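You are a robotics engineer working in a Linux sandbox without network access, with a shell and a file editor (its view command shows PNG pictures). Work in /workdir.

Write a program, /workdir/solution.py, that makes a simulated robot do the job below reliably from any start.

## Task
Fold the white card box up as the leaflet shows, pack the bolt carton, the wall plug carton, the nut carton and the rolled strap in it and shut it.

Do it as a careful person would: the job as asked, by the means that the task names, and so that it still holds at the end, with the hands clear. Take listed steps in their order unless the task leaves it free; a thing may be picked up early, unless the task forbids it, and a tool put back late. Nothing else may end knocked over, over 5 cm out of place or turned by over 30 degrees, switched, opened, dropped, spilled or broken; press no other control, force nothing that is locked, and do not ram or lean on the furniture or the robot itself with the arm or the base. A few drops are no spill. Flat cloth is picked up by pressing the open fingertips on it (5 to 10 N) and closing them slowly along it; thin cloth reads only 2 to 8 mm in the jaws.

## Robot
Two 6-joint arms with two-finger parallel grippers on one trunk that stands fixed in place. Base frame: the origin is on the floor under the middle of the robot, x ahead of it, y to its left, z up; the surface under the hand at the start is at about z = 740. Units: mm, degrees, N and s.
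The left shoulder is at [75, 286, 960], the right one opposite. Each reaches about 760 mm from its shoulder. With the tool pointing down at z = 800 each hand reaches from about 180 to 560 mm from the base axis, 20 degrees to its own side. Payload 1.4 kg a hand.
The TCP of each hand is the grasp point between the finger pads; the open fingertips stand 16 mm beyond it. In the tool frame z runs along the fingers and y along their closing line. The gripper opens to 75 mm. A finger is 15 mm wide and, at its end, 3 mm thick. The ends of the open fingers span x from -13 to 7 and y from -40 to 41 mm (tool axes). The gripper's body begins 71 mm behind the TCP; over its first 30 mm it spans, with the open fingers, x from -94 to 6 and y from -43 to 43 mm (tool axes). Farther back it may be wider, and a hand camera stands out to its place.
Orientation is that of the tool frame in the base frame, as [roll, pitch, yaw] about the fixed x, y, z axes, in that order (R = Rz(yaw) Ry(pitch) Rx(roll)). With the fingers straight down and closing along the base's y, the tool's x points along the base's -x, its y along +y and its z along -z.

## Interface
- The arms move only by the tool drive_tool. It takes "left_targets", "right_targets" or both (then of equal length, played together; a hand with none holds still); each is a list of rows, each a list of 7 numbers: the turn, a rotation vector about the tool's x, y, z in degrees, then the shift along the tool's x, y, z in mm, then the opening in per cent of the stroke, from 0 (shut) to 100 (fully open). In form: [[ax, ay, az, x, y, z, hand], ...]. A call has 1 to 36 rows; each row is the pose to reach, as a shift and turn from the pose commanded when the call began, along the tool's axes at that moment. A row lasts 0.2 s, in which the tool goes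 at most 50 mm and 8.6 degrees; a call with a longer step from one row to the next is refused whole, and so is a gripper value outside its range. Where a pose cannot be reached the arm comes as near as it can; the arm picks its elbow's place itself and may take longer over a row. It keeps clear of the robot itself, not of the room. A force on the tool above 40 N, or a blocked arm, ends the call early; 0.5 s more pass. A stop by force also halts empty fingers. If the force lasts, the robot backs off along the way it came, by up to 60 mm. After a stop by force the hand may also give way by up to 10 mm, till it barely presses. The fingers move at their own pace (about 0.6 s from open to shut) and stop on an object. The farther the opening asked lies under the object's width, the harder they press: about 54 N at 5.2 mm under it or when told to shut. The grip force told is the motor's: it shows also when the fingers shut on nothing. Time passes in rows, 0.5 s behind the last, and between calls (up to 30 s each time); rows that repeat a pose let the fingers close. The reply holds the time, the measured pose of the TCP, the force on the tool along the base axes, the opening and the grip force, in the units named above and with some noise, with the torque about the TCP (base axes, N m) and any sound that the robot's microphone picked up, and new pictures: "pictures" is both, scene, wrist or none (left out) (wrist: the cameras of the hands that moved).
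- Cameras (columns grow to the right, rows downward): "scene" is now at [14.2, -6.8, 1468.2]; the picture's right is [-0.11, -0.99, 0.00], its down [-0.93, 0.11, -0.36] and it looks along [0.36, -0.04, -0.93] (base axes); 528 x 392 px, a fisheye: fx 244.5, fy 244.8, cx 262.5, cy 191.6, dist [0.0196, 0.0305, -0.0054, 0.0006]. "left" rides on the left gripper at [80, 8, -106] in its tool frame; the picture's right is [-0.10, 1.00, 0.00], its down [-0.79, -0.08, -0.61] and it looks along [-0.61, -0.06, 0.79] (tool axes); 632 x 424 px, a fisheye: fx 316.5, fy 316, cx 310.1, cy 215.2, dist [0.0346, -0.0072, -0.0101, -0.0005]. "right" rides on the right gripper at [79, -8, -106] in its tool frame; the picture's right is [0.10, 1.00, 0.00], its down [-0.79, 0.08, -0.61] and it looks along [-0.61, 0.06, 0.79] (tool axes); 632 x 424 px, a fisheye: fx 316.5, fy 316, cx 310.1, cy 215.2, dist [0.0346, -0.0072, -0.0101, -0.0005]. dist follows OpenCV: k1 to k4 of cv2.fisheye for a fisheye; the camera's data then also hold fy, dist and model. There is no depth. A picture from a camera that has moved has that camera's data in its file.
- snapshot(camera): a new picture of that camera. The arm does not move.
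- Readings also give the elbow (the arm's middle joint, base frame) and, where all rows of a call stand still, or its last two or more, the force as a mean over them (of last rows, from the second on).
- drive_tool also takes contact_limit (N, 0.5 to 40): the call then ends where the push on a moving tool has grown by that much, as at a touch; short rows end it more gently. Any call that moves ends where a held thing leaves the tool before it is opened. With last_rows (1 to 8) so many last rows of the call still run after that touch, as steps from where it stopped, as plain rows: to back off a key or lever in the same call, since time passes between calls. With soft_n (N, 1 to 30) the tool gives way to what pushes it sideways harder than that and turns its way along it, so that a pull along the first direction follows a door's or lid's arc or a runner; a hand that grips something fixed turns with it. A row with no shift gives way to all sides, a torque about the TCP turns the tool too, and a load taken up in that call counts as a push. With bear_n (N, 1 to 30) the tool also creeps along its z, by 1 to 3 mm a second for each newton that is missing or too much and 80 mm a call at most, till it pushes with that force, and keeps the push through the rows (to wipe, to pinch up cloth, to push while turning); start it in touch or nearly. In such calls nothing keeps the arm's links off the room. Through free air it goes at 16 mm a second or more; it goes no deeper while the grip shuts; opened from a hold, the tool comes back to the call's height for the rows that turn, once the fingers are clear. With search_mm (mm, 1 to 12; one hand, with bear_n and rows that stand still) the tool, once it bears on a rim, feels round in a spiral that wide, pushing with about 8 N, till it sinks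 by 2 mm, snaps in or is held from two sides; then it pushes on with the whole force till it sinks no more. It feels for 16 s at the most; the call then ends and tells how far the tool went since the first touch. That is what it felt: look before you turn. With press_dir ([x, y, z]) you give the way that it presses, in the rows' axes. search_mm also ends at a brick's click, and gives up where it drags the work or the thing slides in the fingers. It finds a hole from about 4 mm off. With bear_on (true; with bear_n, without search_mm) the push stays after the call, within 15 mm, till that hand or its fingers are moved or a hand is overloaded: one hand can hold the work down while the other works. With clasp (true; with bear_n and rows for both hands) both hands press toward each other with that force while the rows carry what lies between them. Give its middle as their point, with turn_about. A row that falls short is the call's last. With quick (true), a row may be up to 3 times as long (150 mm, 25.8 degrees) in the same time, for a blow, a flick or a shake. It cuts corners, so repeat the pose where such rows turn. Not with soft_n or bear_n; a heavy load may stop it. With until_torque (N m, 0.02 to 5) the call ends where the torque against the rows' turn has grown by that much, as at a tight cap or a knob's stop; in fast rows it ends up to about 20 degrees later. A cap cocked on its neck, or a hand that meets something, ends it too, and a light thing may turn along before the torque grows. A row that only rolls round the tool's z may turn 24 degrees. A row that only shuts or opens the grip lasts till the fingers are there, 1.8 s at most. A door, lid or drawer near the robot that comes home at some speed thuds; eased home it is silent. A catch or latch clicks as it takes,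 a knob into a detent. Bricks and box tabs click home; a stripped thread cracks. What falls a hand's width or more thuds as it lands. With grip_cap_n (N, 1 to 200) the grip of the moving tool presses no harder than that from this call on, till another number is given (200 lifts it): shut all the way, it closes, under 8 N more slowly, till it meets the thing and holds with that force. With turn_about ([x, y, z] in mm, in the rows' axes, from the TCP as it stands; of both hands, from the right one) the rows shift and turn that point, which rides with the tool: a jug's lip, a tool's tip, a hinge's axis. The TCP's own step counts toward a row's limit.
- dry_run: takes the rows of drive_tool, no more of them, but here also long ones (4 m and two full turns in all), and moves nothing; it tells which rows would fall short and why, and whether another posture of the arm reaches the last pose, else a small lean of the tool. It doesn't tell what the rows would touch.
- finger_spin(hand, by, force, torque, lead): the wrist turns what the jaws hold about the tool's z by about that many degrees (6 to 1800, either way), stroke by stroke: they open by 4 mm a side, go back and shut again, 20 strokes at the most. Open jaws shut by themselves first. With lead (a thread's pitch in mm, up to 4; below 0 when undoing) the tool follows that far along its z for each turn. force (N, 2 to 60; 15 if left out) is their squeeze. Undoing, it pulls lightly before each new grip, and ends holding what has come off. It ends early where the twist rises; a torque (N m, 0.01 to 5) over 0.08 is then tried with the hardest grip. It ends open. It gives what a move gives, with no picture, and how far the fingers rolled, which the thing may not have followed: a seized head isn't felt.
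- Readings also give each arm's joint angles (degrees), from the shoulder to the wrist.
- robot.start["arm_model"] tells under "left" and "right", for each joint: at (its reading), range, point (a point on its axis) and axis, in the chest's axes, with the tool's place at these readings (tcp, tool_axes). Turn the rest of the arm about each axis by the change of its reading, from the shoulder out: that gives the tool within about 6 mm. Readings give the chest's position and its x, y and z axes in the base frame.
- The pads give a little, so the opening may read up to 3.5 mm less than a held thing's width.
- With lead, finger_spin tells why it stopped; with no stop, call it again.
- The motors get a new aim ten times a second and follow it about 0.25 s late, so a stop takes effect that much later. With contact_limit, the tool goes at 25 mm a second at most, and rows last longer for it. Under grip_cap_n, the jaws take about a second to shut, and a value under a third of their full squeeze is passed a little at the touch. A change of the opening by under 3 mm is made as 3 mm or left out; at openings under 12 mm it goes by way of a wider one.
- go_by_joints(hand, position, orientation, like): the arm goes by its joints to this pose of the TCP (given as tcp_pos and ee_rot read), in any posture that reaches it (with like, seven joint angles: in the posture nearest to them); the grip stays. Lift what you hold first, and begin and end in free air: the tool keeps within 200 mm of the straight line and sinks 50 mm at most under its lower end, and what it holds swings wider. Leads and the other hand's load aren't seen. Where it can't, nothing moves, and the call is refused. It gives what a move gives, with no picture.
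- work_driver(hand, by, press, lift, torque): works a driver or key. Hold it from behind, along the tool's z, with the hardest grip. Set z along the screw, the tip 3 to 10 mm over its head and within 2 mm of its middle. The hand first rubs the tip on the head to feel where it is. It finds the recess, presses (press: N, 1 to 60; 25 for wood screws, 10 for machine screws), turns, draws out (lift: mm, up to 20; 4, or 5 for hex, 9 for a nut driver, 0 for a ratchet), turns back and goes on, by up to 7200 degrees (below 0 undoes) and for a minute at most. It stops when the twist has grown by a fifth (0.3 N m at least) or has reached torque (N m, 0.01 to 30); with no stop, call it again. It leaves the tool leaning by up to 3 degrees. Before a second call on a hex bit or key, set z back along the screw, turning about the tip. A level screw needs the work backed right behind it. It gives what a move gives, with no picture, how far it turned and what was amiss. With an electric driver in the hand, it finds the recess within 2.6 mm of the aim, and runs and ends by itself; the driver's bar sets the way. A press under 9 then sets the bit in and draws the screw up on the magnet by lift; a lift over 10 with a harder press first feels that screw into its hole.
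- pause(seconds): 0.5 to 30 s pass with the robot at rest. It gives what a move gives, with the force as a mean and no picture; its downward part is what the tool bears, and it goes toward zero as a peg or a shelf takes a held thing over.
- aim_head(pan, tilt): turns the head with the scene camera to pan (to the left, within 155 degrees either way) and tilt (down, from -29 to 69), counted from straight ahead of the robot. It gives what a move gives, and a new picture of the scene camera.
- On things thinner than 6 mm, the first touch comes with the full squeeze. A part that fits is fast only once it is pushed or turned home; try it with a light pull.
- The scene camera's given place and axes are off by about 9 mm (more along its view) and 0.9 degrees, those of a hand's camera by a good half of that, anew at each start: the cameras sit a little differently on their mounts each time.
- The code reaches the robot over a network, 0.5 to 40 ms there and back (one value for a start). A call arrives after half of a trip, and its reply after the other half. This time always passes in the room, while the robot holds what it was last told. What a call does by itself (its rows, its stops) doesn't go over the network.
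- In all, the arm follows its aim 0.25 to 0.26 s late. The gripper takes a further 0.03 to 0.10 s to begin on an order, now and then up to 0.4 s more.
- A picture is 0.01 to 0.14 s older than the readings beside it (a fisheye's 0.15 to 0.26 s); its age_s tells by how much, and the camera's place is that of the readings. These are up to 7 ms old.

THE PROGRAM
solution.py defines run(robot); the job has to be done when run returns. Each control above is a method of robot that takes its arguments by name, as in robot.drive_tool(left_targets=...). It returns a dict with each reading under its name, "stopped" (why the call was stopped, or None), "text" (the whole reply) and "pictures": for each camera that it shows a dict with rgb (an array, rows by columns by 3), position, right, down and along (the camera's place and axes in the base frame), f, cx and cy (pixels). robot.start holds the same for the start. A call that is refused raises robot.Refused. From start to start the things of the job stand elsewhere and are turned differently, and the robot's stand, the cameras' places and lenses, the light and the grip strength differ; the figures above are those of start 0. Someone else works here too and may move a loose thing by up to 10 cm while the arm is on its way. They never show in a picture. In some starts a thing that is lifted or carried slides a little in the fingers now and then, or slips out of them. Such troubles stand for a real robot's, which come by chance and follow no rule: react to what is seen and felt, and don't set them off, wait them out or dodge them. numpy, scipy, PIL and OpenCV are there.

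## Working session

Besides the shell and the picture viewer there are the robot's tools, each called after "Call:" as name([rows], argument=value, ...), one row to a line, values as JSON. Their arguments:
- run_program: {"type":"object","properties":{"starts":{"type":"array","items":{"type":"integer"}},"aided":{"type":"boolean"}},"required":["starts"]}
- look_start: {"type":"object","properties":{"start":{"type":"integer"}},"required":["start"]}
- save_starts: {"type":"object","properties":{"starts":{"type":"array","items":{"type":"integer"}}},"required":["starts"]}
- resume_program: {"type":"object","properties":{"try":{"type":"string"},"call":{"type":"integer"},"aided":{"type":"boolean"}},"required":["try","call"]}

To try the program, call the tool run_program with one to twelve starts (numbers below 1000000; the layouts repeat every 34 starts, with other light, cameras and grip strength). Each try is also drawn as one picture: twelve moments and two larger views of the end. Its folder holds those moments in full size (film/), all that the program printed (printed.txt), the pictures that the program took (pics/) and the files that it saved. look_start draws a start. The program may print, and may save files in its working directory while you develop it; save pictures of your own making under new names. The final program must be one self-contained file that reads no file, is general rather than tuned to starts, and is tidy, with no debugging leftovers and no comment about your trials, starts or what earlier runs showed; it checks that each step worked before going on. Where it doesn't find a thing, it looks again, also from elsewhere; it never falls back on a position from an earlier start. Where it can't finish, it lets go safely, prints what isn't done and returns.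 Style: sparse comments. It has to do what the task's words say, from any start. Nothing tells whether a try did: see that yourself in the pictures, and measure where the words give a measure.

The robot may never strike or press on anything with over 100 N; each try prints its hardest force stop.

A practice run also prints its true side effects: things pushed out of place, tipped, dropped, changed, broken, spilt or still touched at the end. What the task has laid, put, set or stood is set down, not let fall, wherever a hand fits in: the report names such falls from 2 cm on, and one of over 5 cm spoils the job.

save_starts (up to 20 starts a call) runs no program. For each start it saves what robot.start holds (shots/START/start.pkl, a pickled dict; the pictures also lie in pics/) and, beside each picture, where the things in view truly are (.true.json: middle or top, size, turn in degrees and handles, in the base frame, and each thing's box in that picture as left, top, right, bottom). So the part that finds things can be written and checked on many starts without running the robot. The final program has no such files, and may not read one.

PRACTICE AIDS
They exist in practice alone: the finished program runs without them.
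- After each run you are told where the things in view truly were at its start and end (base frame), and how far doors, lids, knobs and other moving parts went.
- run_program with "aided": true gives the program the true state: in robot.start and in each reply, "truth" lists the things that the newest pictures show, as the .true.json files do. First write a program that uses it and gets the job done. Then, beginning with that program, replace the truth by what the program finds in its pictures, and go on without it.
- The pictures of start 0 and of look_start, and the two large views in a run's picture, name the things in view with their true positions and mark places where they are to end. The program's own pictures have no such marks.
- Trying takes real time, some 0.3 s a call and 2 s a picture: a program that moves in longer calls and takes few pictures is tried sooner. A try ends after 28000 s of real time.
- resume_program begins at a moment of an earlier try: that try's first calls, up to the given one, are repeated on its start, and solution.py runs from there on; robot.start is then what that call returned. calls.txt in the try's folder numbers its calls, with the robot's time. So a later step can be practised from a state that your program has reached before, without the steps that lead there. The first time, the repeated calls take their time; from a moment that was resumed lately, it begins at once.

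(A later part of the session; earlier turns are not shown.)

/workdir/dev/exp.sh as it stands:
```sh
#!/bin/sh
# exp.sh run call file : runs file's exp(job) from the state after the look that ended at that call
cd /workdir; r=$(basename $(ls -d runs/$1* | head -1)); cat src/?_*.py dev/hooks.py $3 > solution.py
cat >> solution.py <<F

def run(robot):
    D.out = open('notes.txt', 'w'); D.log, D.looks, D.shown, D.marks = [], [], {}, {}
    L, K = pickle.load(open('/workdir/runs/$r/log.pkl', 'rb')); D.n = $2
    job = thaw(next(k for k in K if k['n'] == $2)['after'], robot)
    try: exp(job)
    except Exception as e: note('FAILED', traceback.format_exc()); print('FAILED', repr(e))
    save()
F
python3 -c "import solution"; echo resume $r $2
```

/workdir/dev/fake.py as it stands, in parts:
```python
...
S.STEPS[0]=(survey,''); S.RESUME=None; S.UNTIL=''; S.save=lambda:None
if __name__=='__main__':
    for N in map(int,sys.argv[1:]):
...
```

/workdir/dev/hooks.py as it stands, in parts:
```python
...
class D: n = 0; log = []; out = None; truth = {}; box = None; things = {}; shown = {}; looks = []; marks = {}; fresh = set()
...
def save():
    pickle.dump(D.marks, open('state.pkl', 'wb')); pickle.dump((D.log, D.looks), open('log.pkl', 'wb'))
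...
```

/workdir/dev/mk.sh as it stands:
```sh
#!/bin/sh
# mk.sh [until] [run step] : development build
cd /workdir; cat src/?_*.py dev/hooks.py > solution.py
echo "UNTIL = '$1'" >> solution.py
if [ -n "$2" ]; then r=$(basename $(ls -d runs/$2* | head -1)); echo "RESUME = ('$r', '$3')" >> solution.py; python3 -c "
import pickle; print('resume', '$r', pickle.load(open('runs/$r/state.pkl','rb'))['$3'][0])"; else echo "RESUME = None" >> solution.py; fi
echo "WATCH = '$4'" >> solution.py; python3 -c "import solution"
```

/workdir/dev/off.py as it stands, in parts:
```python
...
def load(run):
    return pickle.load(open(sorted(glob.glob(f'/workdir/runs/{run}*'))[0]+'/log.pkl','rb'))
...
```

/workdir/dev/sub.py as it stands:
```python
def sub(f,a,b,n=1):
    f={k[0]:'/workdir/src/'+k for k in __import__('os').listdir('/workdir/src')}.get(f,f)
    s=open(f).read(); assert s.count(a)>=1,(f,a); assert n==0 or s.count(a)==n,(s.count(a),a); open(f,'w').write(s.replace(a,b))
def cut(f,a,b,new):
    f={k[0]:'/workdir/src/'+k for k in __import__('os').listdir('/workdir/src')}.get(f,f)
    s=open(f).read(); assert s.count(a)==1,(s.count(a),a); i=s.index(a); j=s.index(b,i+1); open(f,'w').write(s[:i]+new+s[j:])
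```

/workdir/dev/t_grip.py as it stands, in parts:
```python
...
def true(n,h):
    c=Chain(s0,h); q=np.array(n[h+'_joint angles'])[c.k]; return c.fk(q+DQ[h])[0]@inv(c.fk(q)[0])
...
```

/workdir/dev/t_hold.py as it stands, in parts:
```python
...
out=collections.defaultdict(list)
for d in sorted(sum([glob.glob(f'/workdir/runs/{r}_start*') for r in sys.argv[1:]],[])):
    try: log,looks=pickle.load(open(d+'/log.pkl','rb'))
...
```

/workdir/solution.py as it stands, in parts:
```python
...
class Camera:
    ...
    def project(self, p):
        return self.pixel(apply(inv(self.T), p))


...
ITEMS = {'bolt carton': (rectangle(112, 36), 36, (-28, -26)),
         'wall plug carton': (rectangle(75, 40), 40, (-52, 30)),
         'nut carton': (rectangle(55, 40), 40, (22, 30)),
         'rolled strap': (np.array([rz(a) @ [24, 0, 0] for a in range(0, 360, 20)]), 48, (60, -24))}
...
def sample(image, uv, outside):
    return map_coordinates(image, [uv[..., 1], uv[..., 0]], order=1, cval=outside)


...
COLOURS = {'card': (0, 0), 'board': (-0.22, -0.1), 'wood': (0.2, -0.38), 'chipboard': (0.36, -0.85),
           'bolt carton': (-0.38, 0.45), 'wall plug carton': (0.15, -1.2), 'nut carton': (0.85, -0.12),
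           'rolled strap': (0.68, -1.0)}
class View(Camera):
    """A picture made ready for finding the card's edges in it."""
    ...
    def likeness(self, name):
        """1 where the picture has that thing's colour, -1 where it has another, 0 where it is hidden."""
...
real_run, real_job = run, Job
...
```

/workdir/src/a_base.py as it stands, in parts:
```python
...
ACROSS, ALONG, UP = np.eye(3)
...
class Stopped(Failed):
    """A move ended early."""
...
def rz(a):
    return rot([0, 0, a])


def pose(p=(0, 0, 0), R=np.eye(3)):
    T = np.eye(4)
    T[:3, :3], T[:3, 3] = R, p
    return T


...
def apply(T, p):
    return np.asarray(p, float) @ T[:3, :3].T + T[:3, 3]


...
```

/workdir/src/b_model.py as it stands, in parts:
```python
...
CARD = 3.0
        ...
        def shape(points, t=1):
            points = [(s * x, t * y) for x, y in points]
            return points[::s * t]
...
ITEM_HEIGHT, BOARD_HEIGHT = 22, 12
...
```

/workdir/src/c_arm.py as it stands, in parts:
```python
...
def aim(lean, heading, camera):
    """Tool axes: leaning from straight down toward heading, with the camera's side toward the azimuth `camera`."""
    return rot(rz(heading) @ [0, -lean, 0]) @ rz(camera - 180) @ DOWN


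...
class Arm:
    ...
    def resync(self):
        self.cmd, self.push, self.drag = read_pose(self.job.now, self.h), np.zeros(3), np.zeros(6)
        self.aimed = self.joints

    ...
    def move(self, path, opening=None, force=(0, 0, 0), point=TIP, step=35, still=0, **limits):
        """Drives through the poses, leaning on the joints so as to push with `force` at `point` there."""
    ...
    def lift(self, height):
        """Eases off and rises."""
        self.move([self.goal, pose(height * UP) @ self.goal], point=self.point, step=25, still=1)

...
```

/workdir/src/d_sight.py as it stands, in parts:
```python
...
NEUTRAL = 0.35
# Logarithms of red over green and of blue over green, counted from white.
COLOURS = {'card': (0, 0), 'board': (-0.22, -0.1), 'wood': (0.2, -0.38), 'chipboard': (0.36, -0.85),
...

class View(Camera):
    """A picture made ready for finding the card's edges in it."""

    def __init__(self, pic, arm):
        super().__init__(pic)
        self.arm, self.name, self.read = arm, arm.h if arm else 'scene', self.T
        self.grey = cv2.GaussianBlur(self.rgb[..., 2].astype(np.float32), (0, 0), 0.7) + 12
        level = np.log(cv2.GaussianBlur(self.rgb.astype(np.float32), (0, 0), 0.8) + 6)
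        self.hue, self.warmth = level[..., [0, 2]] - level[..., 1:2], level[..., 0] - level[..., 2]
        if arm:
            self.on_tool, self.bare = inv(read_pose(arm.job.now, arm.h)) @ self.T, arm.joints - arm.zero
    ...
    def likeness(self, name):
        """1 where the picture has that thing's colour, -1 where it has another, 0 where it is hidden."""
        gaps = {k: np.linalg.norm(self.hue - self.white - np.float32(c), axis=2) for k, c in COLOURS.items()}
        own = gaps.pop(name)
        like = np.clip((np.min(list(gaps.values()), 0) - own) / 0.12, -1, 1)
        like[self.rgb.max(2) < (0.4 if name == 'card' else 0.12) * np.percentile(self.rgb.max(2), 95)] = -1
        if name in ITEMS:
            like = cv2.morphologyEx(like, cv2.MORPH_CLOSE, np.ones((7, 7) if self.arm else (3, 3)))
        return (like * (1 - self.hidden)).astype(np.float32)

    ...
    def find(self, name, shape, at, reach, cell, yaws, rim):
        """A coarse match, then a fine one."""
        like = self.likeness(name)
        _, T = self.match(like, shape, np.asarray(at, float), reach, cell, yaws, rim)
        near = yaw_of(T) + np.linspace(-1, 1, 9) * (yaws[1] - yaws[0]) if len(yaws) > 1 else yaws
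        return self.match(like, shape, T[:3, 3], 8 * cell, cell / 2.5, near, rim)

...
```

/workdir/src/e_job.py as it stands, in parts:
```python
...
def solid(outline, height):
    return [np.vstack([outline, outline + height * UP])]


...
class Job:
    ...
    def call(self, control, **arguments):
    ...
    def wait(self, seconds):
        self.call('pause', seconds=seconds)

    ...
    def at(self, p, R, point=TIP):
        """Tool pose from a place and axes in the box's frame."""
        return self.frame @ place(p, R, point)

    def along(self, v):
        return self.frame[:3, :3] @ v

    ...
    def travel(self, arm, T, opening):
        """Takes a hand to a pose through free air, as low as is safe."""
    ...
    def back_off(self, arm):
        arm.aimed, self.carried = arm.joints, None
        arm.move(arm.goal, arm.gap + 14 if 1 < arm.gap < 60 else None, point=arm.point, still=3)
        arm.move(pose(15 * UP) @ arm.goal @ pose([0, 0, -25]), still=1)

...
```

Call:
resume_program(try="087_start40", call=88, aided=true)

```text
start 40: the program ran to its end; ended at 259 s after 64 calls; force stops 2, the hardest at 40 N; side effects: fittings box is still touched; picture: runs/101_start40/film.png
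truly, at the start (base frame, mm): white card box middle [445.0, 88.0, 741.0], turned -9.0 degrees; bolt carton middle [628.0, -236.0, 763.0], turned -100.0 degrees; white card box inside top [445.0, 90.0, 743.0], turned -9.0 degrees; wall plug carton middle [553.0, -243.0, 763.0], turned -100.0 degrees; nut carton middle [490.0, -182.0, 763.0], turned -100.0 degrees; rolled strap middle [417.0, -246.0, 763.0], turned -100.0 degrees; white card box left side middle [318.0, 107.0, 741.0], turned to -0.0 degrees (shut 90.0, open 0.0); white card box left front ear middle [303.0, 5.0, 741.0], turned to -0.0 degrees (shut 90.0, open 0.0); white card box left back ear middle [333.0, 208.0, 741.0], turned to 0.0 degrees (shut 90.0, open 0.0); white card box front wall middle [429.0, -14.0, 741.0], turned to -0.0 degrees (shut 90.0, open 0.0); white card box wall top middle [425.0, -44.0, 741.0], turned to -0.0 degrees (shut 90.0, open 0.0); wax tin middle [420.0, -415.0, 761.0], turned -90.0 degrees; white card box inner wall middle [421.0, -73.0, 741.0], turned to -0.0 degrees (shut 90.0, open 0.0); white card box back wall middle [460.0, 190.0, 741.0], turned to -0.0 degrees (shut 90.0, open 0.0); fittings board middle [525.0, -218.0, 746.0], turned -100.0 degrees; white card box left lid wing middle [359.0, 308.0, 741.0], turned to 0.0 degrees (shut 90.0, open 0.0)
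truly, at the end (base frame, mm): white card box middle [409.0, 244.0, 758.0], turned -4.0 degrees; bolt carton middle [628.0, -236.0, 763.0], turned -100.0 degrees; white card box inside top [410.0, 246.0, 759.0], turned -4.0 degrees; wall plug carton middle [553.0, -243.0, 763.0], turned -100.0 degrees; nut carton middle [490.0, -182.0, 763.0], turned -100.0 degrees; white card box front wall middle [402.0, 141.0, 756.0], turned to 0.2 degrees (shut 90.0, open 0.0); white card box left side middle [306.0, 251.0, 796.0], turned to 78.8 degrees (shut 90.0, open 0.0); white card box right back ear middle [544.0, 337.0, 747.0], turned to 0.2 degrees (shut 90.0, open 0.0); white card box wall top middle [399.0, 111.0, 756.0], turned to 0.1 degrees (shut 90.0, open 0.0); white card box back wall middle [417.0, 347.0, 759.0], turned to -1.5 degrees (shut 90.0, open 0.0); white card box right side middle [537.0, 235.0, 745.0], turned to 1.7 degrees (shut 90.0, open 0.0); white card box left front ear middle [298.0, 149.0, 794.0], turned to -0.7 degrees (shut 90.0, open 0.0); white card box inner wall middle [397.0, 82.0, 755.0], turned to 0.0 degrees (shut 90.0, open 0.0); white card box left back ear middle [314.0, 353.0, 797.0], turned to -0.7 degrees (shut 90.0, open 0.0); white card box right front ear middle [529.0, 132.0, 744.0], turned to 1.2 degrees (shut 90.0, open 0.0); white card box right lid wing middle [541.0, 439.0, 745.0], turned to 0.2 degrees (shut 90.0, open 0.0)
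truly, parts that move: white card box left side turns from 90 (shut) to 0 (open) degrees: -0 at the start, -0 to 79.6 on the way, 78.8 at the end; white card box left front ear turns from 90 (shut) to 0 (open) degrees: -0 at the start, -0.8 to -0 on the way, -0.7 at the end; white card box left back ear turns from 90 (shut) to 0 (open) degrees: 0 at the start, -0.8 to 0 on the way, -0.7 at the end; white card box front wall turns from 90 (shut) to 0 (open) degrees: -0 at the start, -0 to 0.6 on the way, 0.2 at the end; white card box wall top turns from 90 (shut) to 0 (open) degrees: -0 at the start, -0 to 0.1 on the way, 0.1 at the end; white card box inner wall turns from 90 (shut) to 0 (open) degrees: -0 at the start, -0 to -0 on the way, 0 at the end; white card box back wall turns from 90 (shut) to 0 (open) degrees: -0 at the start, -1.5 to 1.8 on the way, -1.5 at the end; white card box left lid wing turns from 90 (shut) to 0 (open) degrees: 0 at the start, 0 to 0 on the way, 0 at the end
base25 STOP the right arm was stopped in row 9 (right han []
no preload [[-5, -9, 28], [-4, -8, 28], [-3, -6, 27], [-3, -6, 27]] [ 53.  68.  77. -10.  90.  92.]
base25 [[-6, -3, 24], [-8, -4, 24], [-7, -4, 24], [-6, -3, 24]] [ 52.  67.  77. -11.  90.  92.]
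no preload 27 [[-5, -12, 30], [-4, -10, 28], [-4, -9, 29], [-3, -8, 28]] [ 53.  68.  77. -10.  90.  92.]
pre3 [[-3, -3, 24], [-2, -2, 23], [-3, -2, 24], [-3, -1, 24]] [ 52.  67.  78. -11.  90.  92.]
lean42 STOP the right arm was stopped in row 8 (right han []
lean53 [[-6, -3, 23], [-7, -6, 25], [-7, -5, 23], [-7, -5, 24]] [ 52.  67.  82. -21.  91.  92.]
cam 135 [[-5, -2, 24], [-7, -2, 23], [-7, -2, 24], [-7, -2, 24]] [ 52.  67.  79. -12.  91. 104.]
cam160 [[-6, -2, 24], [-7, -3, 26], [-7, -3, 25], [-8, -2, 25]] [52. 68. 75. -9. 90. 79.]
base21 [[-8, -5, 24], [-9, -5, 24], [-8, -4, 24], [-7, -4, 22]] [ 52.  67.  77. -10.  90.  92.]
base25 [[-6, -3, 24], [-5, -2, 24], [-5, -3, 25], [-6, -3, 25]] [ 52.  67.  77. -10.  90.  92.]
```

```bash
cd /workdir && python3 -c "
from PIL import Image
im=Image.open('runs/101_start40/film.png'); print(im.size); im.crop((0,600,1280,1000)).save('pics/m.png')"; ls runs/101_start40/film
```

```text
(1280, 1000)
00_166s.png
01_175s.png
02_186s.png
03_186s.png
04_196s.png
05_207s.png
06_220s.png
07_231s.png
08_244s.png
09_244s.png
10_257s.png
11_259s.png
```

View /workdir/pics/m.png

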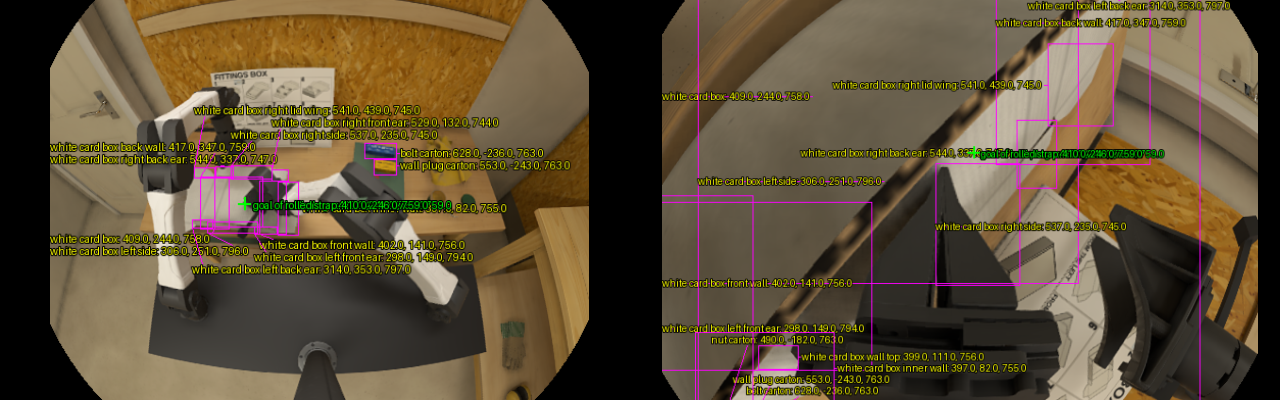

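```bash
cd /workdir && cat > /tmp/x.py <<'EOF'
def exp(job):
    arm = job.right
    rng = np.random.default_rng(1)
    variants = [('48 25 6', aim(48, 54, 147), 25, 6), ('54 25 6', aim(54, 54, 147), 25, 6), ('48 25 3', aim(48, 54, 147), 25, 3), ('48 19 6', aim(48, 54, 147), 19, 6), ('h68 25 6', aim(52, 68, 161), 25, 6), ('48 21.5 6', aim(48, 54, 147), 21.5, 6)]
    res = {v[0]: '' for v in variants}
    for rep in range(9):
      for name, R, force, against in variants:
        p = [4, 0] + rng.uniform(-4, 4, 2)
        try:
            job.travel(arm, job.at([*p, 20], R), 0)
        except Failed as e:
            res[name] += 'x'; continue
        forces = [k * k * job.along(against * ACROSS) - k * force * UP for k in (0.1, 0.3, 0.5, 0.7, 0.82, 0.92, 1)]
        try:
            arm.move([job.at([*p, CARD], R)] * len(forces), force=forces, step=8)
            r = job.call('pause', seconds=1.0)
            if r['stopped']:
                arm.resync(); arm.adrift = True
                raise Stopped('late')
            arm.lift(20); mark = '.'
        except Stopped as e:
            job.back_off(arm); mark = 'S'
        r = job.call('snapshot', camera='scene')
        t = next(t for t in r['truth'] if t['name'] == 'white card box')
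        if t['centre'][2] > 744:
            mark = mark.replace('.', 'l').replace('S', 'L')
            arm.move(arm.goal @ pose([0, 0, -40]), still=2)
            job.wait(1)
            r = job.call('snapshot', camera='scene')
            t = next(t for t in r['truth'] if t['name'] == 'white card box')
        job.belief['box'] = D.box[:3] + [-14.3, 12.9, 2.3]
        res[name] += mark
    print(res)
EOF
sh dev/exp.sh 087_start40 88 /tmp/x.py
```

```text
resume 087_start40 88
```

Call:
resume_program(try="087_start40", call=88, aided=true)

```text
start 40: the program ran to its end; ended at 485 s after 273 calls; force stops 2, the hardest at 40 N; side effects: none; picture: runs/102_start40/film.png
truly, at the start (base frame, mm): white card box middle [445.0, 88.0, 741.0], turned -9.0 degrees; bolt carton middle [628.0, -236.0, 763.0], turned -100.0 degrees; white card box inside top [445.0, 90.0, 743.0], turned -9.0 degrees; wall plug carton middle [553.0, -243.0, 763.0], turned -100.0 degrees; nut carton middle [490.0, -182.0, 763.0], turned -100.0 degrees; rolled strap middle [417.0, -246.0, 763.0], turned -100.0 degrees; white card box left side middle [318.0, 107.0, 741.0], turned to -0.0 degrees (shut 90.0, open 0.0); white card box left front ear middle [303.0, 5.0, 741.0], turned to -0.0 degrees (shut 90.0, open 0.0); white card box left back ear middle [333.0, 208.0, 741.0], turned to 0.0 degrees (shut 90.0, open 0.0); white card box front wall middle [429.0, -14.0, 741.0], turned to -0.0 degrees (shut 90.0, open 0.0); white card box wall top middle [425.0, -44.0, 741.0], turned to -0.0 degrees (shut 90.0, open 0.0); wax tin middle [420.0, -415.0, 761.0], turned -90.0 degrees; white card box inner wall middle [421.0, -73.0, 741.0], turned to -0.0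 degrees (shut 90.0, open 0.0); white card box back wall middle [460.0, 190.0, 741.0], turned to -0.0 degrees (shut 90.0, open 0.0); fittings board middle [525.0, -218.0, 746.0], turned -100.0 degrees; white card box left lid wing middle [359.0, 308.0, 741.0], turned to 0.0 degrees (shut 90.0, open 0.0)
truly, at the end (base frame, mm): white card box middle [466.0, 290.0, 741.0], turned 1.0 degrees; bolt carton middle [628.0, -236.0, 763.0], turned -100.0 degrees; white card box inside top [466.0, 292.0, 743.0], turned 1.0 degrees; wall plug carton middle [553.0, -243.0, 763.0], turned -100.0 degrees; nut carton middle [490.0, -182.0, 763.0], turned -100.0 degrees; rolled strap middle [417.0, -246.0, 763.0], turned -100.0 degrees; white card box front wall middle [467.0, 187.0, 742.0], turned to 0.5 degrees (shut 90.0, open 0.0); white card box left side middle [358.0, 289.0, 767.0], turned to 75.8 degrees (shut 90.0, open 0.0); white card box back wall middle [465.0, 394.0, 742.0], turned to 0.0 degrees (shut 90.0, open 0.0); white card box wall top middle [467.0, 157.0, 742.0], turned to -0.1 degrees (shut 90.0, open 0.0); white card box right side middle [594.0, 291.0, 742.0], turned to 0.5 degrees (shut 90.0, open 0.0); white card box left front ear middle [358.0, 187.0, 767.0], turned to -1.4 degrees (shut 90.0, open 0.0); white card box inner wall middle [467.0, 128.0, 742.0], turned to -0.0 degrees (shut 90.0, open 0.0); white card box left back ear middle [357.0, 392.0, 767.0], turned to -0.7 degrees (shut 90.0, open 0.0); white card box right back ear middle [593.0, 394.0, 742.0], turned to 0.4 degrees (shut 90.0, open 0.0); white card box right front ear middle [595.0, 189.0, 742.0], turned to 0.3 degrees (shut 90.0, open 0.0)
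truly, parts that move: white card box left side turns from 90 (shut) to 0 (open) degrees: -0 at the start, -0 to 79.6 on the way, 75.8 at the end; white card box left front ear turns from 90 (shut) to 0 (open) degrees: -0 at the start, -1.5 to -0 on the way, -1.4 at the end; white card box left back ear turns from 90 (shut) to 0 (open) degrees: 0 at the start, -0.8 to 0 on the way, -0.7 at the end; white card box front wall turns from 90 (shut) to 0 (open) degrees: -0 at the start, -0 to 0.6 on the way, 0.5 at the end; white card box wall top turns from 90 (shut) to 0 (open) degrees: -0 at the start, -0.1 to -0 on the way, -0.1 at the end; white card box inner wall turns from 90 (shut) to 0 (open) degrees: -0 at the start, -0 to -0 on the way, -0 at the end; white card box back wall turns from 90 (shut) to 0 (open) degrees: -0 at the start, -0 to 0.1 on the way, 0 at the end; white card box left lid wing turns from 90 (shut) to 0 (open) degrees: 0 at the start, 0 to 0 on the way, 0 at the end
{'48 25 6': '.........', '54 25 6': '.......S.', '48 25 3': '.........', '48 19 6': '........x', 'h68 25 6': '.....xx.x', '48 21.5 6': '..S......'}
```

```bash
cd /workdir && sh dev/mk.sh && cat > dev/t_col.py <<'EOF'
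"""t_col.py RUN_start call : hues of the items in that picture."""
import sys,pickle
sys.path.insert(0,'/workdir')
from solution import *
import solution
d='/workdir/runs/'+sys.argv[1]
log,looks=pickle.load(open(d+'/log.pkl','rb'))
white=looks[-1]['after'][0]['white']; print(white)
tiles=[]
for n in map(int,sys.argv[2:]):
    a=next(a for a in log if a['n']==n); cam,pic=list(a['now']['pictures'].items())[0]
    v=View(pic,None); v.hidden=np.zeros(v.grey.shape,np.float32); v.white=white[cam]
    np.set_printoptions(precision=2)
    for t in a['now']['truth']:
        if t['name'] in ITEMS:
            uv=v.project(np.array(t['centre'])+11*UP); u,w=uv.round().astype(int); print(t['name'],uv, t.get('box'))
            print((v.hue-v.white)[w-3:w+4,u-6:u+7].reshape(-1,2).mean(0), v.rgb[w-3:w+4,u-6:u+7].reshape(-1,3).mean(0))
            if t['name']=='wall plug carton':
                sl=np.s_[max(0,w-50):w+50,max(0,u-60):u+60]
                tiles+=[v.rgb[sl],np.dstack([(v.likeness(t['name'])[sl]*127+128)]*3).astype(np.uint8)]
cv2.imwrite('/workdir/pics/m.png',cv2.resize(np.hstack(tiles),None,fx=5,fy=5,interpolation=cv2.INTER_NEAREST)[...,::-1])
EOF
python3 dev/t_col.py 092_start65 290
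```

```text
{'scene': array([ 0.1, -0.1], dtype=float32), 'left': array([ 0. , -0.1], dtype=float32), 'right': array([ 0. , -0.1], dtype=float32)}
bolt carton [307.93 208.69] None
[-0.26  0.36] [114.73 138.11 176.97]
wall plug carton [305.4  188.49] None
[ 0.11 -0.93] [233.01 196.23  66.35]
nut carton [322.17 174.48] None
[ 0.84 -0.1 ] [217.53  85.23  68.77]
rolled strap [304.17 157.01] None
[ 0.59 -0.89] [205.79 101.57  33.97]
```

View /workdir/pics/m.png

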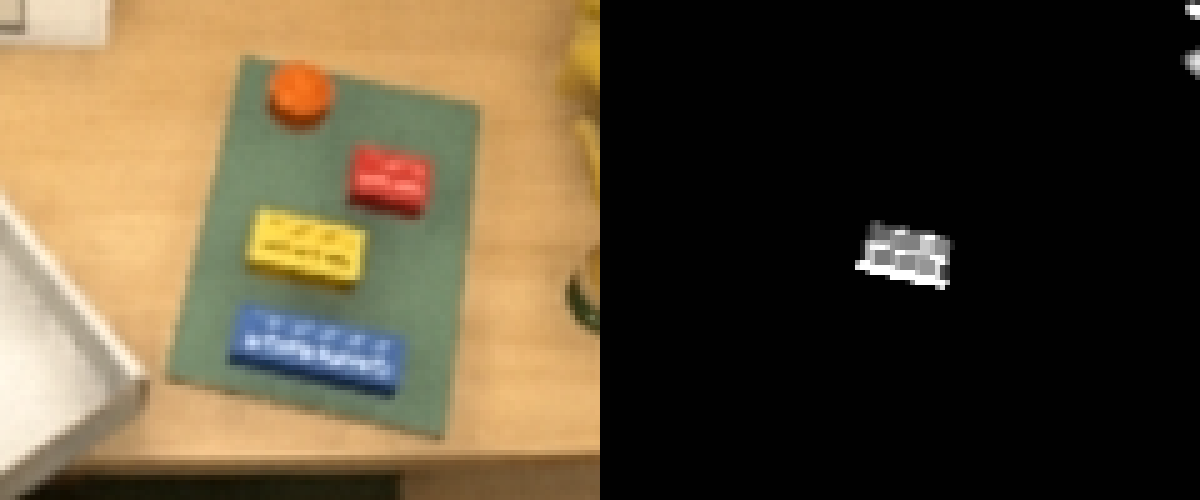

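```bash
cd /workdir && ls shots | tr '\n' ' '; ls shots/3 shots/3/pics; head -c 900 shots/3/pics/*scene.true.json; ls dev
```

```text
0 1 10 11 12 13 14 15 16 17 18 19 2 20 21 22 23 24 25 26 27 28 29 3 30 31 32 33 4 5 6 7 8 9 shots/3:
pics
start.pkl

shots/3/pics:
000_left.json
000_left.png
000_left.true.json
000_right.json
000_right.png
000_right.true.json
000_scene.json
000_scene.png
000_scene.true.json
{"time_s": 0.0, "things": [{"name": "white card box", "centre": [450.0, 240.0, 741.0], "size": [203.0, 153.0, 3.0], "yaw": 4.0, "tilt": 0, "foot_top_z": [740.0, 743.0], "box": [164, 247, 216, 302]}, {"name": "bolt carton", "centre": [452.0, -116.0, 763.0], "size": [112.0, 36.0, 22.0], "yaw": 107.0, "tilt": 0, "foot_top_z": [752.0, 774.0], "box": [277, 257, 311, 277]}, {"name": "white card box inside", "top": [450.0, 241.0, 743.0], "size": [176.0, 116.0], "yaw": 4.0}, {"name": "wall plug carton", "centre": [516.0, -76.0, 763.0], "size": [75.0, 40.0, 22.0], "yaw": 107.0, "tilt": 0, "foot_top_z": [752.0, 774.0], "box": [270, 243, 294, 260]}, {"name": "nut carton", "centre": [599.0, -103.0, 763.0], "size": [55.0, 40.0, 22.0], "yaw": 107.0, "tilt": 0, "foot_top_z": [752.0, 774.0], "box": [278, 225, 296, 239]}, {"name": "rolled strap", "centre": [636.0, -14.0, 763.0], "size": [47.0, 49.0, 22.0arm.py
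base.py
bel0.pkl
cal.pkl
devbot.py
devlib.py
exp.sh
exp0.py
exp1.py
exp10.py
exp11.py
exp12.py
exp13.py
exp14.py
exp15.py
exp16.py
exp17.py
exp18.py
exp19.py
exp2.py
exp20.py
exp21.py
exp22.py
exp23.py
exp3.py
exp4.py
exp5.py
exp6.py
exp7.py
exp8.py
exp9.py
fake.py
fits0.pkl
hooks.py
hsearch.py
layouts.pkl
lg.py
lib1.py
lib2.py
lib3.py
lib4.py
lib5.py
m_starts.py
mk.sh
model.py
off.py
plan.py
pv.py
show.py
sight.py
sm.py
sub.py
t_arm.py
t_cal.py
t_cal2.py
t_cal3.py
t_cmd.py
t_col.py
t_find.py
t_fit0.py
t_fr.py
t_fr2.py
t_grip.py
t_h1.py
t_hold.py
t_k.py
t_kin.py
t_lay.py
t_p1.py
t_p2.py
t_pk.py
t_r1.py
t_reach.py
t_rect.py
t_sh.py
t_tip.py
t_v1.py
t_v2.py
t_v3.py
t_w.py
t_w2.py
t_w3.py
t_w4.py
t_w5.py
t_w6.py
t_w7.py
vt.py
vt2.py
```

Call:
save_starts(starts=[1000,1001,1002,1003,1004,1005,1006,1007,1008,1009,1010,1011,1012,1013,1014,1015,1016,1017,1018,1019])

```text
shots/1000: start.pkl, pics/000_scene.true.json, pics/000_right.true.json, pics/000_left.true.json
shots/1001: start.pkl, pics/000_scene.true.json, pics/000_right.true.json, pics/000_left.true.json
shots/1002: start.pkl, pics/000_scene.true.json, pics/000_right.true.json, pics/000_left.true.json
shots/1003: start.pkl, pics/000_scene.true.json, pics/000_right.true.json, pics/000_left.true.json
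shots/1004: start.pkl, pics/000_scene.true.json, pics/000_right.true.json, pics/000_left.true.json
shots/1005: start.pkl, pics/000_scene.true.json, pics/000_right.true.json, pics/000_left.true.json
shots/1006: start.pkl, pics/000_scene.true.json, pics/000_right.true.json, pics/000_left.true.json
shots/1007: start.pkl, pics/000_scene.true.json, pics/000_right.true.json, pics/000_left.true.json
shots/1008: start.pkl, pics/000_scene.true.json, pics/000_right.true.json, pics/000_left.true.json
shots/1009: start.pkl, pics/000_scene.true.json, pics/000_right.true.json, pics/000_left.true.json
shots/1010: start.pkl, pics/000_scene.true.json, pics/000_right.true.json, pics/000_left.true.json
shots/1011: start.pkl, pics/000_scene.true.json, pics/000_right.true.json, pics/000_left.true.json
shots/1012: start.pkl, pics/000_scene.true.json, pics/000_right.true.json, pics/000_left.true.json
shots/1013: start.pkl, pics/000_scene.true.json, pics/000_right.true.json, pics/000_left.true.json
shots/1014: start.pkl, pics/000_scene.true.json, pics/000_right.true.json, pics/000_left.true.json
shots/1015: start.pkl, pics/000_scene.true.json, pics/000_right.true.json, pics/000_left.true.json
shots/1016: start.pkl, pics/000_scene.true.json, pics/000_right.true.json, pics/000_left.true.json
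shots/1017: start.pkl, pics/000_scene.true.json, pics/000_right.true.json, pics/000_left.true.json
shots/1018: start.pkl, pics/000_scene.true.json, pics/000_right.true.json, pics/000_left.true.json
shots/1019: start.pkl, pics/000_scene.true.json, pics/000_right.true.json, pics/000_left.true.json
```

Call:
save_starts(starts=[1020,1021,1022,1023,1024,1025,1026,1027,1028,1029,1030,1031,1032,1033,1034,1035,1036,1037,1038,1039])

```text
shots/1020: start.pkl, pics/000_scene.true.json, pics/000_right.true.json, pics/000_left.true.json
shots/1021: start.pkl, pics/000_scene.true.json, pics/000_right.true.json, pics/000_left.true.json
shots/1022: start.pkl, pics/000_scene.true.json, pics/000_right.true.json, pics/000_left.true.json
shots/1023: start.pkl, pics/000_scene.true.json, pics/000_right.true.json, pics/000_left.true.json
shots/1024: start.pkl, pics/000_scene.true.json, pics/000_right.true.json, pics/000_left.true.json
shots/1025: start.pkl, pics/000_scene.true.json, pics/000_right.true.json, pics/000_left.true.json
shots/1026: start.pkl, pics/000_scene.true.json, pics/000_right.true.json, pics/000_left.true.json
shots/1027: start.pkl, pics/000_scene.true.json, pics/000_right.true.json, pics/000_left.true.json
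shots/1028: start.pkl, pics/000_scene.true.json, pics/000_right.true.json, pics/000_left.true.json
shots/1029: start.pkl, pics/000_scene.true.json, pics/000_right.true.json, pics/000_left.true.json
shots/1030: start.pkl, pics/000_scene.true.json, pics/000_right.true.json, pics/000_left.true.json
shots/1031: start.pkl, pics/000_scene.true.json, pics/000_right.true.json, pics/000_left.true.json
shots/1032: start.pkl, pics/000_scene.true.json, pics/000_right.true.json, pics/000_left.true.json
shots/1033: start.pkl, pics/000_scene.true.json, pics/000_right.true.json, pics/000_left.true.json
shots/1034: start.pkl, pics/000_scene.true.json, pics/000_right.true.json, pics/000_left.true.json
shots/1035: start.pkl, pics/000_scene.true.json, pics/000_right.true.json, pics/000_left.true.json
shots/1036: start.pkl, pics/000_scene.true.json, pics/000_right.true.json, pics/000_left.true.json
shots/1037: start.pkl, pics/000_scene.true.json, pics/000_right.true.json, pics/000_left.true.json
shots/1038: start.pkl, pics/000_scene.true.json, pics/000_right.true.json, pics/000_left.true.json
shots/1039: start.pkl, pics/000_scene.true.json, pics/000_right.true.json, pics/000_left.true.json
```

Call:
save_starts(starts=[1040,1041,1042,1043,1044,1045,1046,1047,1048,1049,1050,1051,1052,1053,1054,1055,1056,1057,1058,1059])

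```text
shots/1040: start.pkl, pics/000_scene.true.json, pics/000_right.true.json, pics/000_left.true.json
shots/1041: start.pkl, pics/000_scene.true.json, pics/000_right.true.json, pics/000_left.true.json
shots/1042: start.pkl, pics/000_scene.true.json, pics/000_right.true.json, pics/000_left.true.json
shots/1043: start.pkl, pics/000_scene.true.json, pics/000_right.true.json, pics/000_left.true.json
shots/1044: start.pkl, pics/000_scene.true.json, pics/000_right.true.json, pics/000_left.true.json
shots/1045: start.pkl, pics/000_scene.true.json, pics/000_right.true.json, pics/000_left.true.json
shots/1046: start.pkl, pics/000_scene.true.json, pics/000_right.true.json, pics/000_left.true.json
shots/1047: start.pkl, pics/000_scene.true.json, pics/000_right.true.json, pics/000_left.true.json
shots/1048: start.pkl, pics/000_scene.true.json, pics/000_right.true.json, pics/000_left.true.json
shots/1049: start.pkl, pics/000_scene.true.json, pics/000_right.true.json, pics/000_left.true.json
shots/1050: start.pkl, pics/000_scene.true.json, pics/000_right.true.json, pics/000_left.true.json
shots/1051: start.pkl, pics/000_scene.true.json, pics/000_right.true.json, pics/000_left.true.json
shots/1052: start.pkl, pics/000_scene.true.json, pics/000_right.true.json, pics/000_left.true.json
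shots/1053: start.pkl, pics/000_scene.true.json, pics/000_right.true.json, pics/000_left.true.json
shots/1054: start.pkl, pics/000_scene.true.json, pics/000_right.true.json, pics/000_left.true.json
shots/1055: start.pkl, pics/000_scene.true.json, pics/000_right.true.json, pics/000_left.true.json
shots/1056: start.pkl, pics/000_scene.true.json, pics/000_right.true.json, pics/000_left.true.json
shots/1057: start.pkl, pics/000_scene.true.json, pics/000_right.true.json, pics/000_left.true.json
shots/1058: start.pkl, pics/000_scene.true.json, pics/000_right.true.json, pics/000_left.true.json
shots/1059: start.pkl, pics/000_scene.true.json, pics/000_right.true.json, pics/000_left.true.json
```

```bash
cd /workdir && nproc && cat > dev/t_hue.py <<'EOF'
import sys,pickle,glob,json
sys.path.insert(0,'/workdir')
from solution import *
import solution
import matplotlib
EOF
python3 -c "import matplotlib; print(matplotlib.__version__)"; cat > dev/t_hue.py <<'EOF'
import sys,pickle,glob,json
sys.path.insert(0,'/workdir')
from solution import *
import solution
np.set_printoptions(precision=2)
def load(s,cam='scene'):
    start=pickle.load(open(f'/workdir/shots/{s}/start.pkl','rb'))
    class R:
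        pass
    R.start=start; R.snapshot=staticmethod(lambda camera: dict(pictures=start['pictures'],text=''))
    job=real_job(R); D.out=open('/dev/null','w')
    view=job.view(cam)
    things={t['name']:t for t in json.load(open(f'/workdir/shots/{s}/pics/000_{cam}.true.json'))['things']}
    return job,view,things
STARTS=sorted(int(p.split('/')[-1]) for p in glob.glob('/workdir/shots/*'))
if __name__=='__main__':
    data={}
    for s in STARTS:
        job,v,things=load(s)
        h=v.hue-v.white
        for name,t in things.items():
            if name in ITEMS or name in ('duster','wax pad','wax tin'):
                l,tp,r,b=t['box']; cx,cy=(l+r)//2,(tp+b)//2
                sl=np.s_[cy-3:cy+3,cx-3:cx+4]
                if v.hidden[sl].any() or h[sl].size==0: continue
                data.setdefault(name,[]).append((s,*np.median(h[sl].reshape(-1,2),0),np.median(v.rgb[sl].max(2))))
        # wall and bench
        for name,pts in (('wall',[(900,y,z) for y in range(-300,100,20) for z in (800,850,900)]),('bench',[(700,y,740) for y in range(-100,60,10)])):
            uv=v.project(np.array(pts,float)); ok=sample(v.hidden,uv,1)<.5
            if ok.sum()>5: data.setdefault(name,[]).append((s,*[np.median(sample(h[...,k],uv[ok],0)) for k in (0,1)],np.median(sample(v.rgb.max(2),uv[ok],0))))
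    pickle.dump(data,open('/tmp/hue.pkl','wb'))
    im=np.full((900,900,3),255,np.uint8)
    cols={'bolt carton':(255,0,0),'wall plug carton':(0,190,220),'nut carton':(0,0,255),'rolled strap':(0,120,255),'duster':(0,140,0),'wax pad':(200,0,200),'wax tin':(90,90,90),'wall':(0,0,0),'bench':(150,150,0)}
    px=lambda a,b:(int(300+a*400),int(250-b*350))
    for k,v in data.items():
        x=np.array(v); print(k,len(x),np.percentile(x[:,1:],[2,50,98],0).T.tolist().__repr__()[:0],np.percentile(x[:,1:],[2,50,98],0).T.round(2).tolist())
        for r in x: cv2.circle(im,px(r[1],r[2]),3,cols[k],-1)
        cv2.putText(im,k,px(*np.median(x[:,1:3],0)+[.08,0]),0,.5,cols[k])
    for k,c in COLOURS.items(): cv2.drawMarker(im,px(*c),(0,0,0),0,20,2)
    cv2.imwrite('/workdir/pics/m.png',im)
EOF
python3 dev/t_hue.py
```

```text
2Traceback (most recent call last):
  File "<string>", line 1, in <module>
    import matplotlib; print(matplotlib.__version__)
    ^^^^^^^^^^^^^^^^^
ModuleNotFoundError: No module named 'matplotlib'
Traceback (most recent call last):
  File "/workdir/dev/t_hue.py", line 23, in <module>
    l,tp,r,b=t['box']; cx,cy=(l+r)//2,(tp+b)//2
             ~^^^^^^^
KeyError: 'box'
```

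View /workdir/pics/m.png

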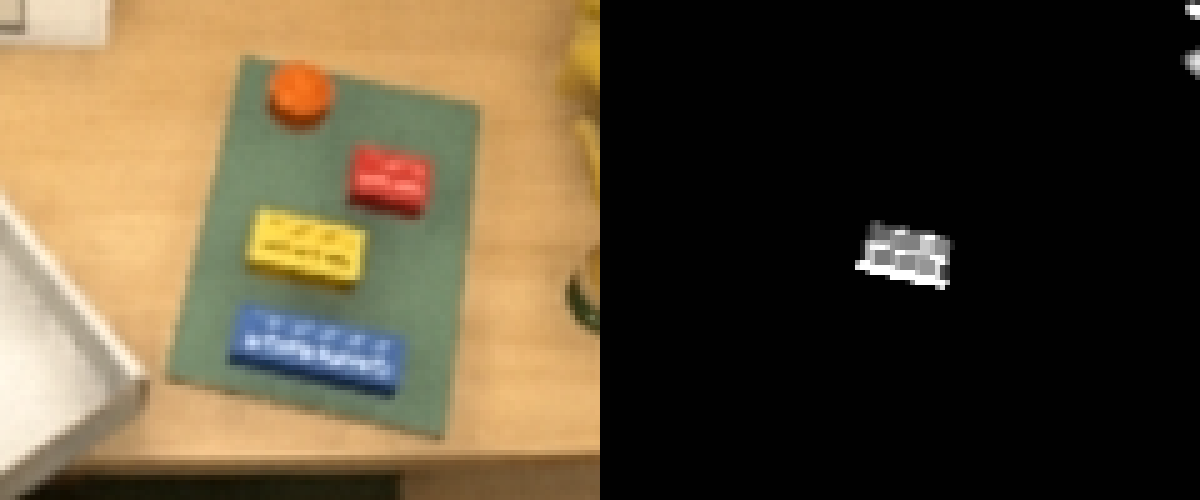

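```bash
cd /workdir && sed -i "s/                l,tp,r,b=t\['box'\]; cx,cy=(l+r)\/\/2,(tp+b)\/\/2/                cx,cy=(np.array(t['box'][:2])+t['box'][2:])\/\/2 if 'box' in t else v.project(np.array(t['centre'])).astype(int)/" dev/t_hue.py && python3 dev/t_hue.py
```

```text
bolt carton 76  [[-0.39, -0.34, -0.24], [0.34, 0.43, 0.5], [102.0, 142.0, 194.5]]
wall plug carton 78  [[0.09, 0.19, 0.23], [-1.57, -1.32, -0.99], [158.24, 207.25, 252.23]]
nut carton 82  [[0.77, 0.88, 0.97], [-0.15, -0.09, -0.01], [132.84, 182.5, 240.76]]
wall 94  [[0.01, 0.31, 0.34], [-1.13, -1.03, -0.04], [128.58, 157.5, 199.56]]
bench 76  [[-0.08, 0.18, 0.24], [-0.42, -0.33, 0.01], [103.0, 170.5, 231.0]]
wax tin 49  [[0.2, 0.24, 0.25], [-0.85, -0.8, -0.68], [107.82, 135.0, 173.4]]
rolled strap 77  [[0.61, 0.72, 0.78], [-1.3, -1.15, -0.93], [138.68, 194.5, 248.0]]
wax pad 59  [[0.18, 0.21, 0.24], [-0.43, -0.41, -0.3], [138.24, 169.5, 215.02]]
duster 2  [[0.19, 0.2, 0.2], [-1.19, -1.18, -1.18], [135.5, 147.5, 159.5]]
```

View /workdir/pics/m.png

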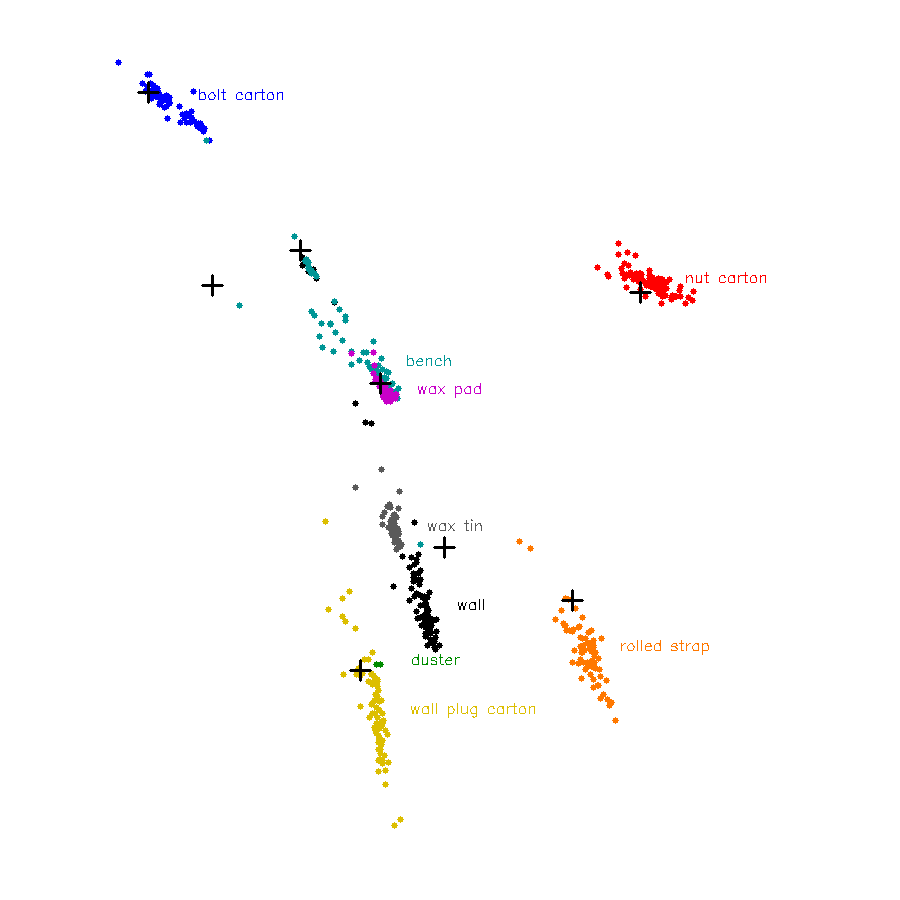

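```bash
cd /workdir && cat > dev/t_spot.py <<'EOF'
"""Scores of the items in the saved starts and in logged pictures."""
import sys
sys.path.insert(0,'/workdir/dev')
from t_hue import *
res={}
def test(key,v,name,t,tag):
    outline=ITEMS[name][0]; yaws=np.arange(0,180,9) if len(outline)==4 else [0]
    c=np.array(t['centre'])-11*UP
    s,T=v.find(name,solid(outline,ITEM_HEIGHT),c+[40,-30,0],150 if not v.arm else 110,2 if v.arm else 3.5,yaws,9)
    res.setdefault((key,name),[]).append((s,np.linalg.norm(T[:2,3]-c[:2]),tag))
for s in STARTS:
    job,v,things=load(s)
    for name in ITEMS:
        t=things.get(name)
        if t:
            uv=v.project(apply(pose(t['centre'],rz(t['yaw'])),ITEMS[name][0]*1.3))
            if sample(v.hidden,uv,1).max()<.5: test('start',v,name,t,s)
for d in sorted(sum([glob.glob(f'/workdir/runs/{r}_start*') for r in ('078','080','087','092')],[])):
    log,looks=pickle.load(open(d+'/log.pkl','rb')); white=looks[-1]['after'][0]['white']
    for a in log:
        if a['name']=='snapshot' and a['at'].split('<')[0] in ('view',) and any(k in a['at'] for k in ('hover','take_stock<prepare','check<pack')):
            cam,pic=list(a['now']['pictures'].items())[0]
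            v=View(pic,None); v.hidden=np.zeros(v.grey.shape,np.float32); v.white=white[cam]; v.arm=cam!='scene'
            ts=[t for t in a['now']['truth'] if t['name'] in ITEMS]
            if cam!='scene' and ts: ts=[min(ts,key=lambda t:np.linalg.norm(np.array(t['centre'][:2])-a['tool']['right'][:2,3]))]
            for t in ts: test(cam,v,t['name'],t,(d.split('/')[-1],a['n']))
for k,r in sorted(res.items()):
    x=np.array([a[:2] for a in r]); o=np.argsort(x[:,0])[:3]
    print(k,len(r),'score',np.percentile(x[:,0],[0,5,50]),'err max',x[:,1].max().round(),[(round(r[i][0],2),r[i][2]) for i in o if r[i][0]<.62])
EOF
timeout 280 python3 dev/t_spot.py 2>&1 | cut -c1-220
cat > /tmp/e.py <<'EOF'
exec(open('dev/sub.py').read())
cut('d', "# Logarithms of red", "\n\nclass View", '''# Logarithms of red over green and of blue over green, counted from white; some range from pale to deep.
COLOURS = {'card': [(0, 0)], 'board': [(-0.22, -0.1)], 'wood': [(0.2, -0.38)], 'bolt carton': [(-0.38, 0.45)],
           'nut carton': [(0.85, -0.12)], 'chipboard': np.linspace((0.27, -0.78), (0.36, -1.2), 4),
           'wall plug carton': np.linspace((0.07, -0.88), (0.2, -1.5), 5),
           'rolled strap': np.linspace((0.62, -0.92), (0.76, -1.26), 3)}
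''')
sub('d', '''        gaps = {k: np.linalg.norm(self.hue - self.white - np.float32(c), axis=2) for k, c in COLOURS.items()}
''', '''        red, blue = cv2.split(self.hue - self.white)
        gaps = {k: np.min([np.hypot(red - r, blue - b) for r, b in np.float32(shades)], 0)
                for k, shades in COLOURS.items()}
''')
EOF
python3 /tmp/e.py; sh dev/mk.sh; timeout 280 python3 dev/t_spot.py 2>&1 | cut -c1-220
```

```text
('right', 'bolt carton') 85 score [0.66 0.75 0.86] err max 24.0 []
('right', 'nut carton') 71 score [0.82 0.84 0.92] err max 27.0 []
('right', 'rolled strap') 96 score [0.68 0.74 0.86] err max 33.0 []
('right', 'wall plug carton') 74 score [0.67 0.78 0.88] err max 27.0 []
('scene', 'bolt carton') 29 score [0.69 0.71 0.75] err max 32.0 []
('scene', 'nut carton') 29 score [0.74 0.77 0.82] err max 27.0 []
('scene', 'rolled strap') 29 score [0.44 0.48 0.57] err max 28.0 [(0.44, ('087_start52', 73)), (0.48, ('080_start70', 55)), (0.48, ('080_start81', 55))]
('scene', 'wall plug carton') 29 score [0.41 0.59 0.71] err max 28.0 [(0.41, ('092_start65', 64)), (0.58, ('080_start100', 64)), (0.6, ('087_start52', 73))]
('start', 'bolt carton') 59 score [0.64 0.72 0.77] err max 44.0 []
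('start', 'nut carton') 65 score [0.67 0.77 0.81] err max 50.0 []
('start', 'rolled strap') 68 score [0.25 0.48 0.57] err max 51.0 [(0.25, 1035), (0.4, 9), (0.47, 28)]
('start', 'wall plug carton') 50 score [0.07 0.6  0.7 ] err max 47.0 [(0.07, 9), (0.53, 1035), (0.58, 1009)]
('right', 'bolt carton') 85 score [0.66 0.75 0.86] err max 24.0 []
('right', 'nut carton') 71 score [0.82 0.84 0.92] err max 27.0 []
('right', 'rolled strap') 96 score [0.68 0.75 0.87] err max 33.0 []
('right', 'wall plug carton') 74 score [0.45 0.54 0.8 ] err max 25.0 [(0.45, ('087_start57', 295)), (0.46, ('078_start37', 304)), (0.49, ('078_start46', 319))]
('scene', 'bolt carton') 29 score [0.69 0.71 0.75] err max 32.0 []
('scene', 'nut carton') 29 score [0.74 0.77 0.82] err max 27.0 []
('scene', 'rolled strap') 29 score [0.53 0.56 0.65] err max 27.0 [(0.53, ('087_start52', 73)), (0.56, ('080_start70', 55)), (0.57, ('080_start81', 55))]
('scene', 'wall plug carton') 29 score [0.76 0.77 0.8 ] err max 31.0 []
('start', 'bolt carton') 59 score [0.64 0.72 0.77] err max 44.0 []
('start', 'nut carton') 65 score [0.67 0.77 0.81] err max 50.0 []
('start', 'rolled strap') 68 score [0.52 0.57 0.65] err max 51.0 [(0.52, 1035), (0.55, 28), (0.56, 19)]
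('start', 'wall plug carton') 50 score [0.7  0.79 0.82] err max 45.0 []
```

```bash
cd /workdir && cat > dev/t_hue2.py <<'EOF'
import sys
sys.path.insert(0,'/workdir/dev')
from t_hue import *
im=np.full((700,700,3),255,np.uint8); px=lambda a,b:(int(100+a*600),int(-100-b*420))
tiles=[]
for d in sorted(sum([glob.glob(f'/workdir/runs/{r}_start*') for r in ('078','080','087','092')],[])):
    log,looks=pickle.load(open(d+'/log.pkl','rb')); white=looks[-1]['after'][0]['white']
    for a in log:
        if a['name']=='snapshot' and any(k in a['at'] for k in ('hover','check<pack')):
            cam,pic=list(a['now']['pictures'].items())[0]
            if cam=='scene': continue
            v=View(pic,None); v.hidden=np.zeros(v.grey.shape,np.float32); v.white=white[cam]; v.arm=True
            for t in a['now']['truth']:
                if t['name'] in ('wall plug carton','rolled strap') and np.linalg.norm(np.array(t['centre'][:2])-a['tool']['right'][:2,3])<50:
                    name=t['name']; s,T=v.find(name,solid(ITEMS[name][0],22),np.array(t['centre'])-11*UP,60,2,np.arange(0,180,9),9)
                    g=np.c_[np.mgrid[-15:16:5,-15:16:5].reshape(2,-1).T,np.full(49,22)]
                    uv=v.project(apply(T,g)); h=np.c_[[sample((v.hue-v.white)[...,k],uv,0) for k in (0,1)]].T
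                    col=(0,190,220) if name[0]=='w' else (0,100,255)
                    for r in h[::4]: cv2.circle(im,px(*r),1,col,-1)
                    cv2.circle(im,px(*np.median(h,0)),3,(0,0,255) if s<.6 else (0,150,0),-1)
                    if (d[-11:],a['n']) in (('087_start57',295),('078_start37',304)):
                        print(white); tiles+=[np.hstack([v.rgb[...,::-1],np.dstack([v.likeness(name)*127+128]*3).astype(np.uint8)])]
for k,c in COLOURS.items():
    for p in c: cv2.drawMarker(im,px(*p),(0,0,0),0,20,2)
t=np.vstack(tiles); t=cv2.resize(t,(int(t.shape[1]*700/t.shape[0]),700))
cv2.imwrite('/workdir/pics/m.png',np.hstack([im,t]))
EOF
python3 dev/t_hue2.py
```

```text
{'scene': array([ 0.01, -0.07], dtype=float32), 'left': array([ 0.  , -0.06], dtype=float32), 'right': array([ 0.01, -0.06], dtype=float32)}
{'scene': array([ 0.03, -0.09], dtype=float32), 'left': array([-0.01, -0.05], dtype=float32), 'right': array([ 0.1 , -0.12], dtype=float32)}
```

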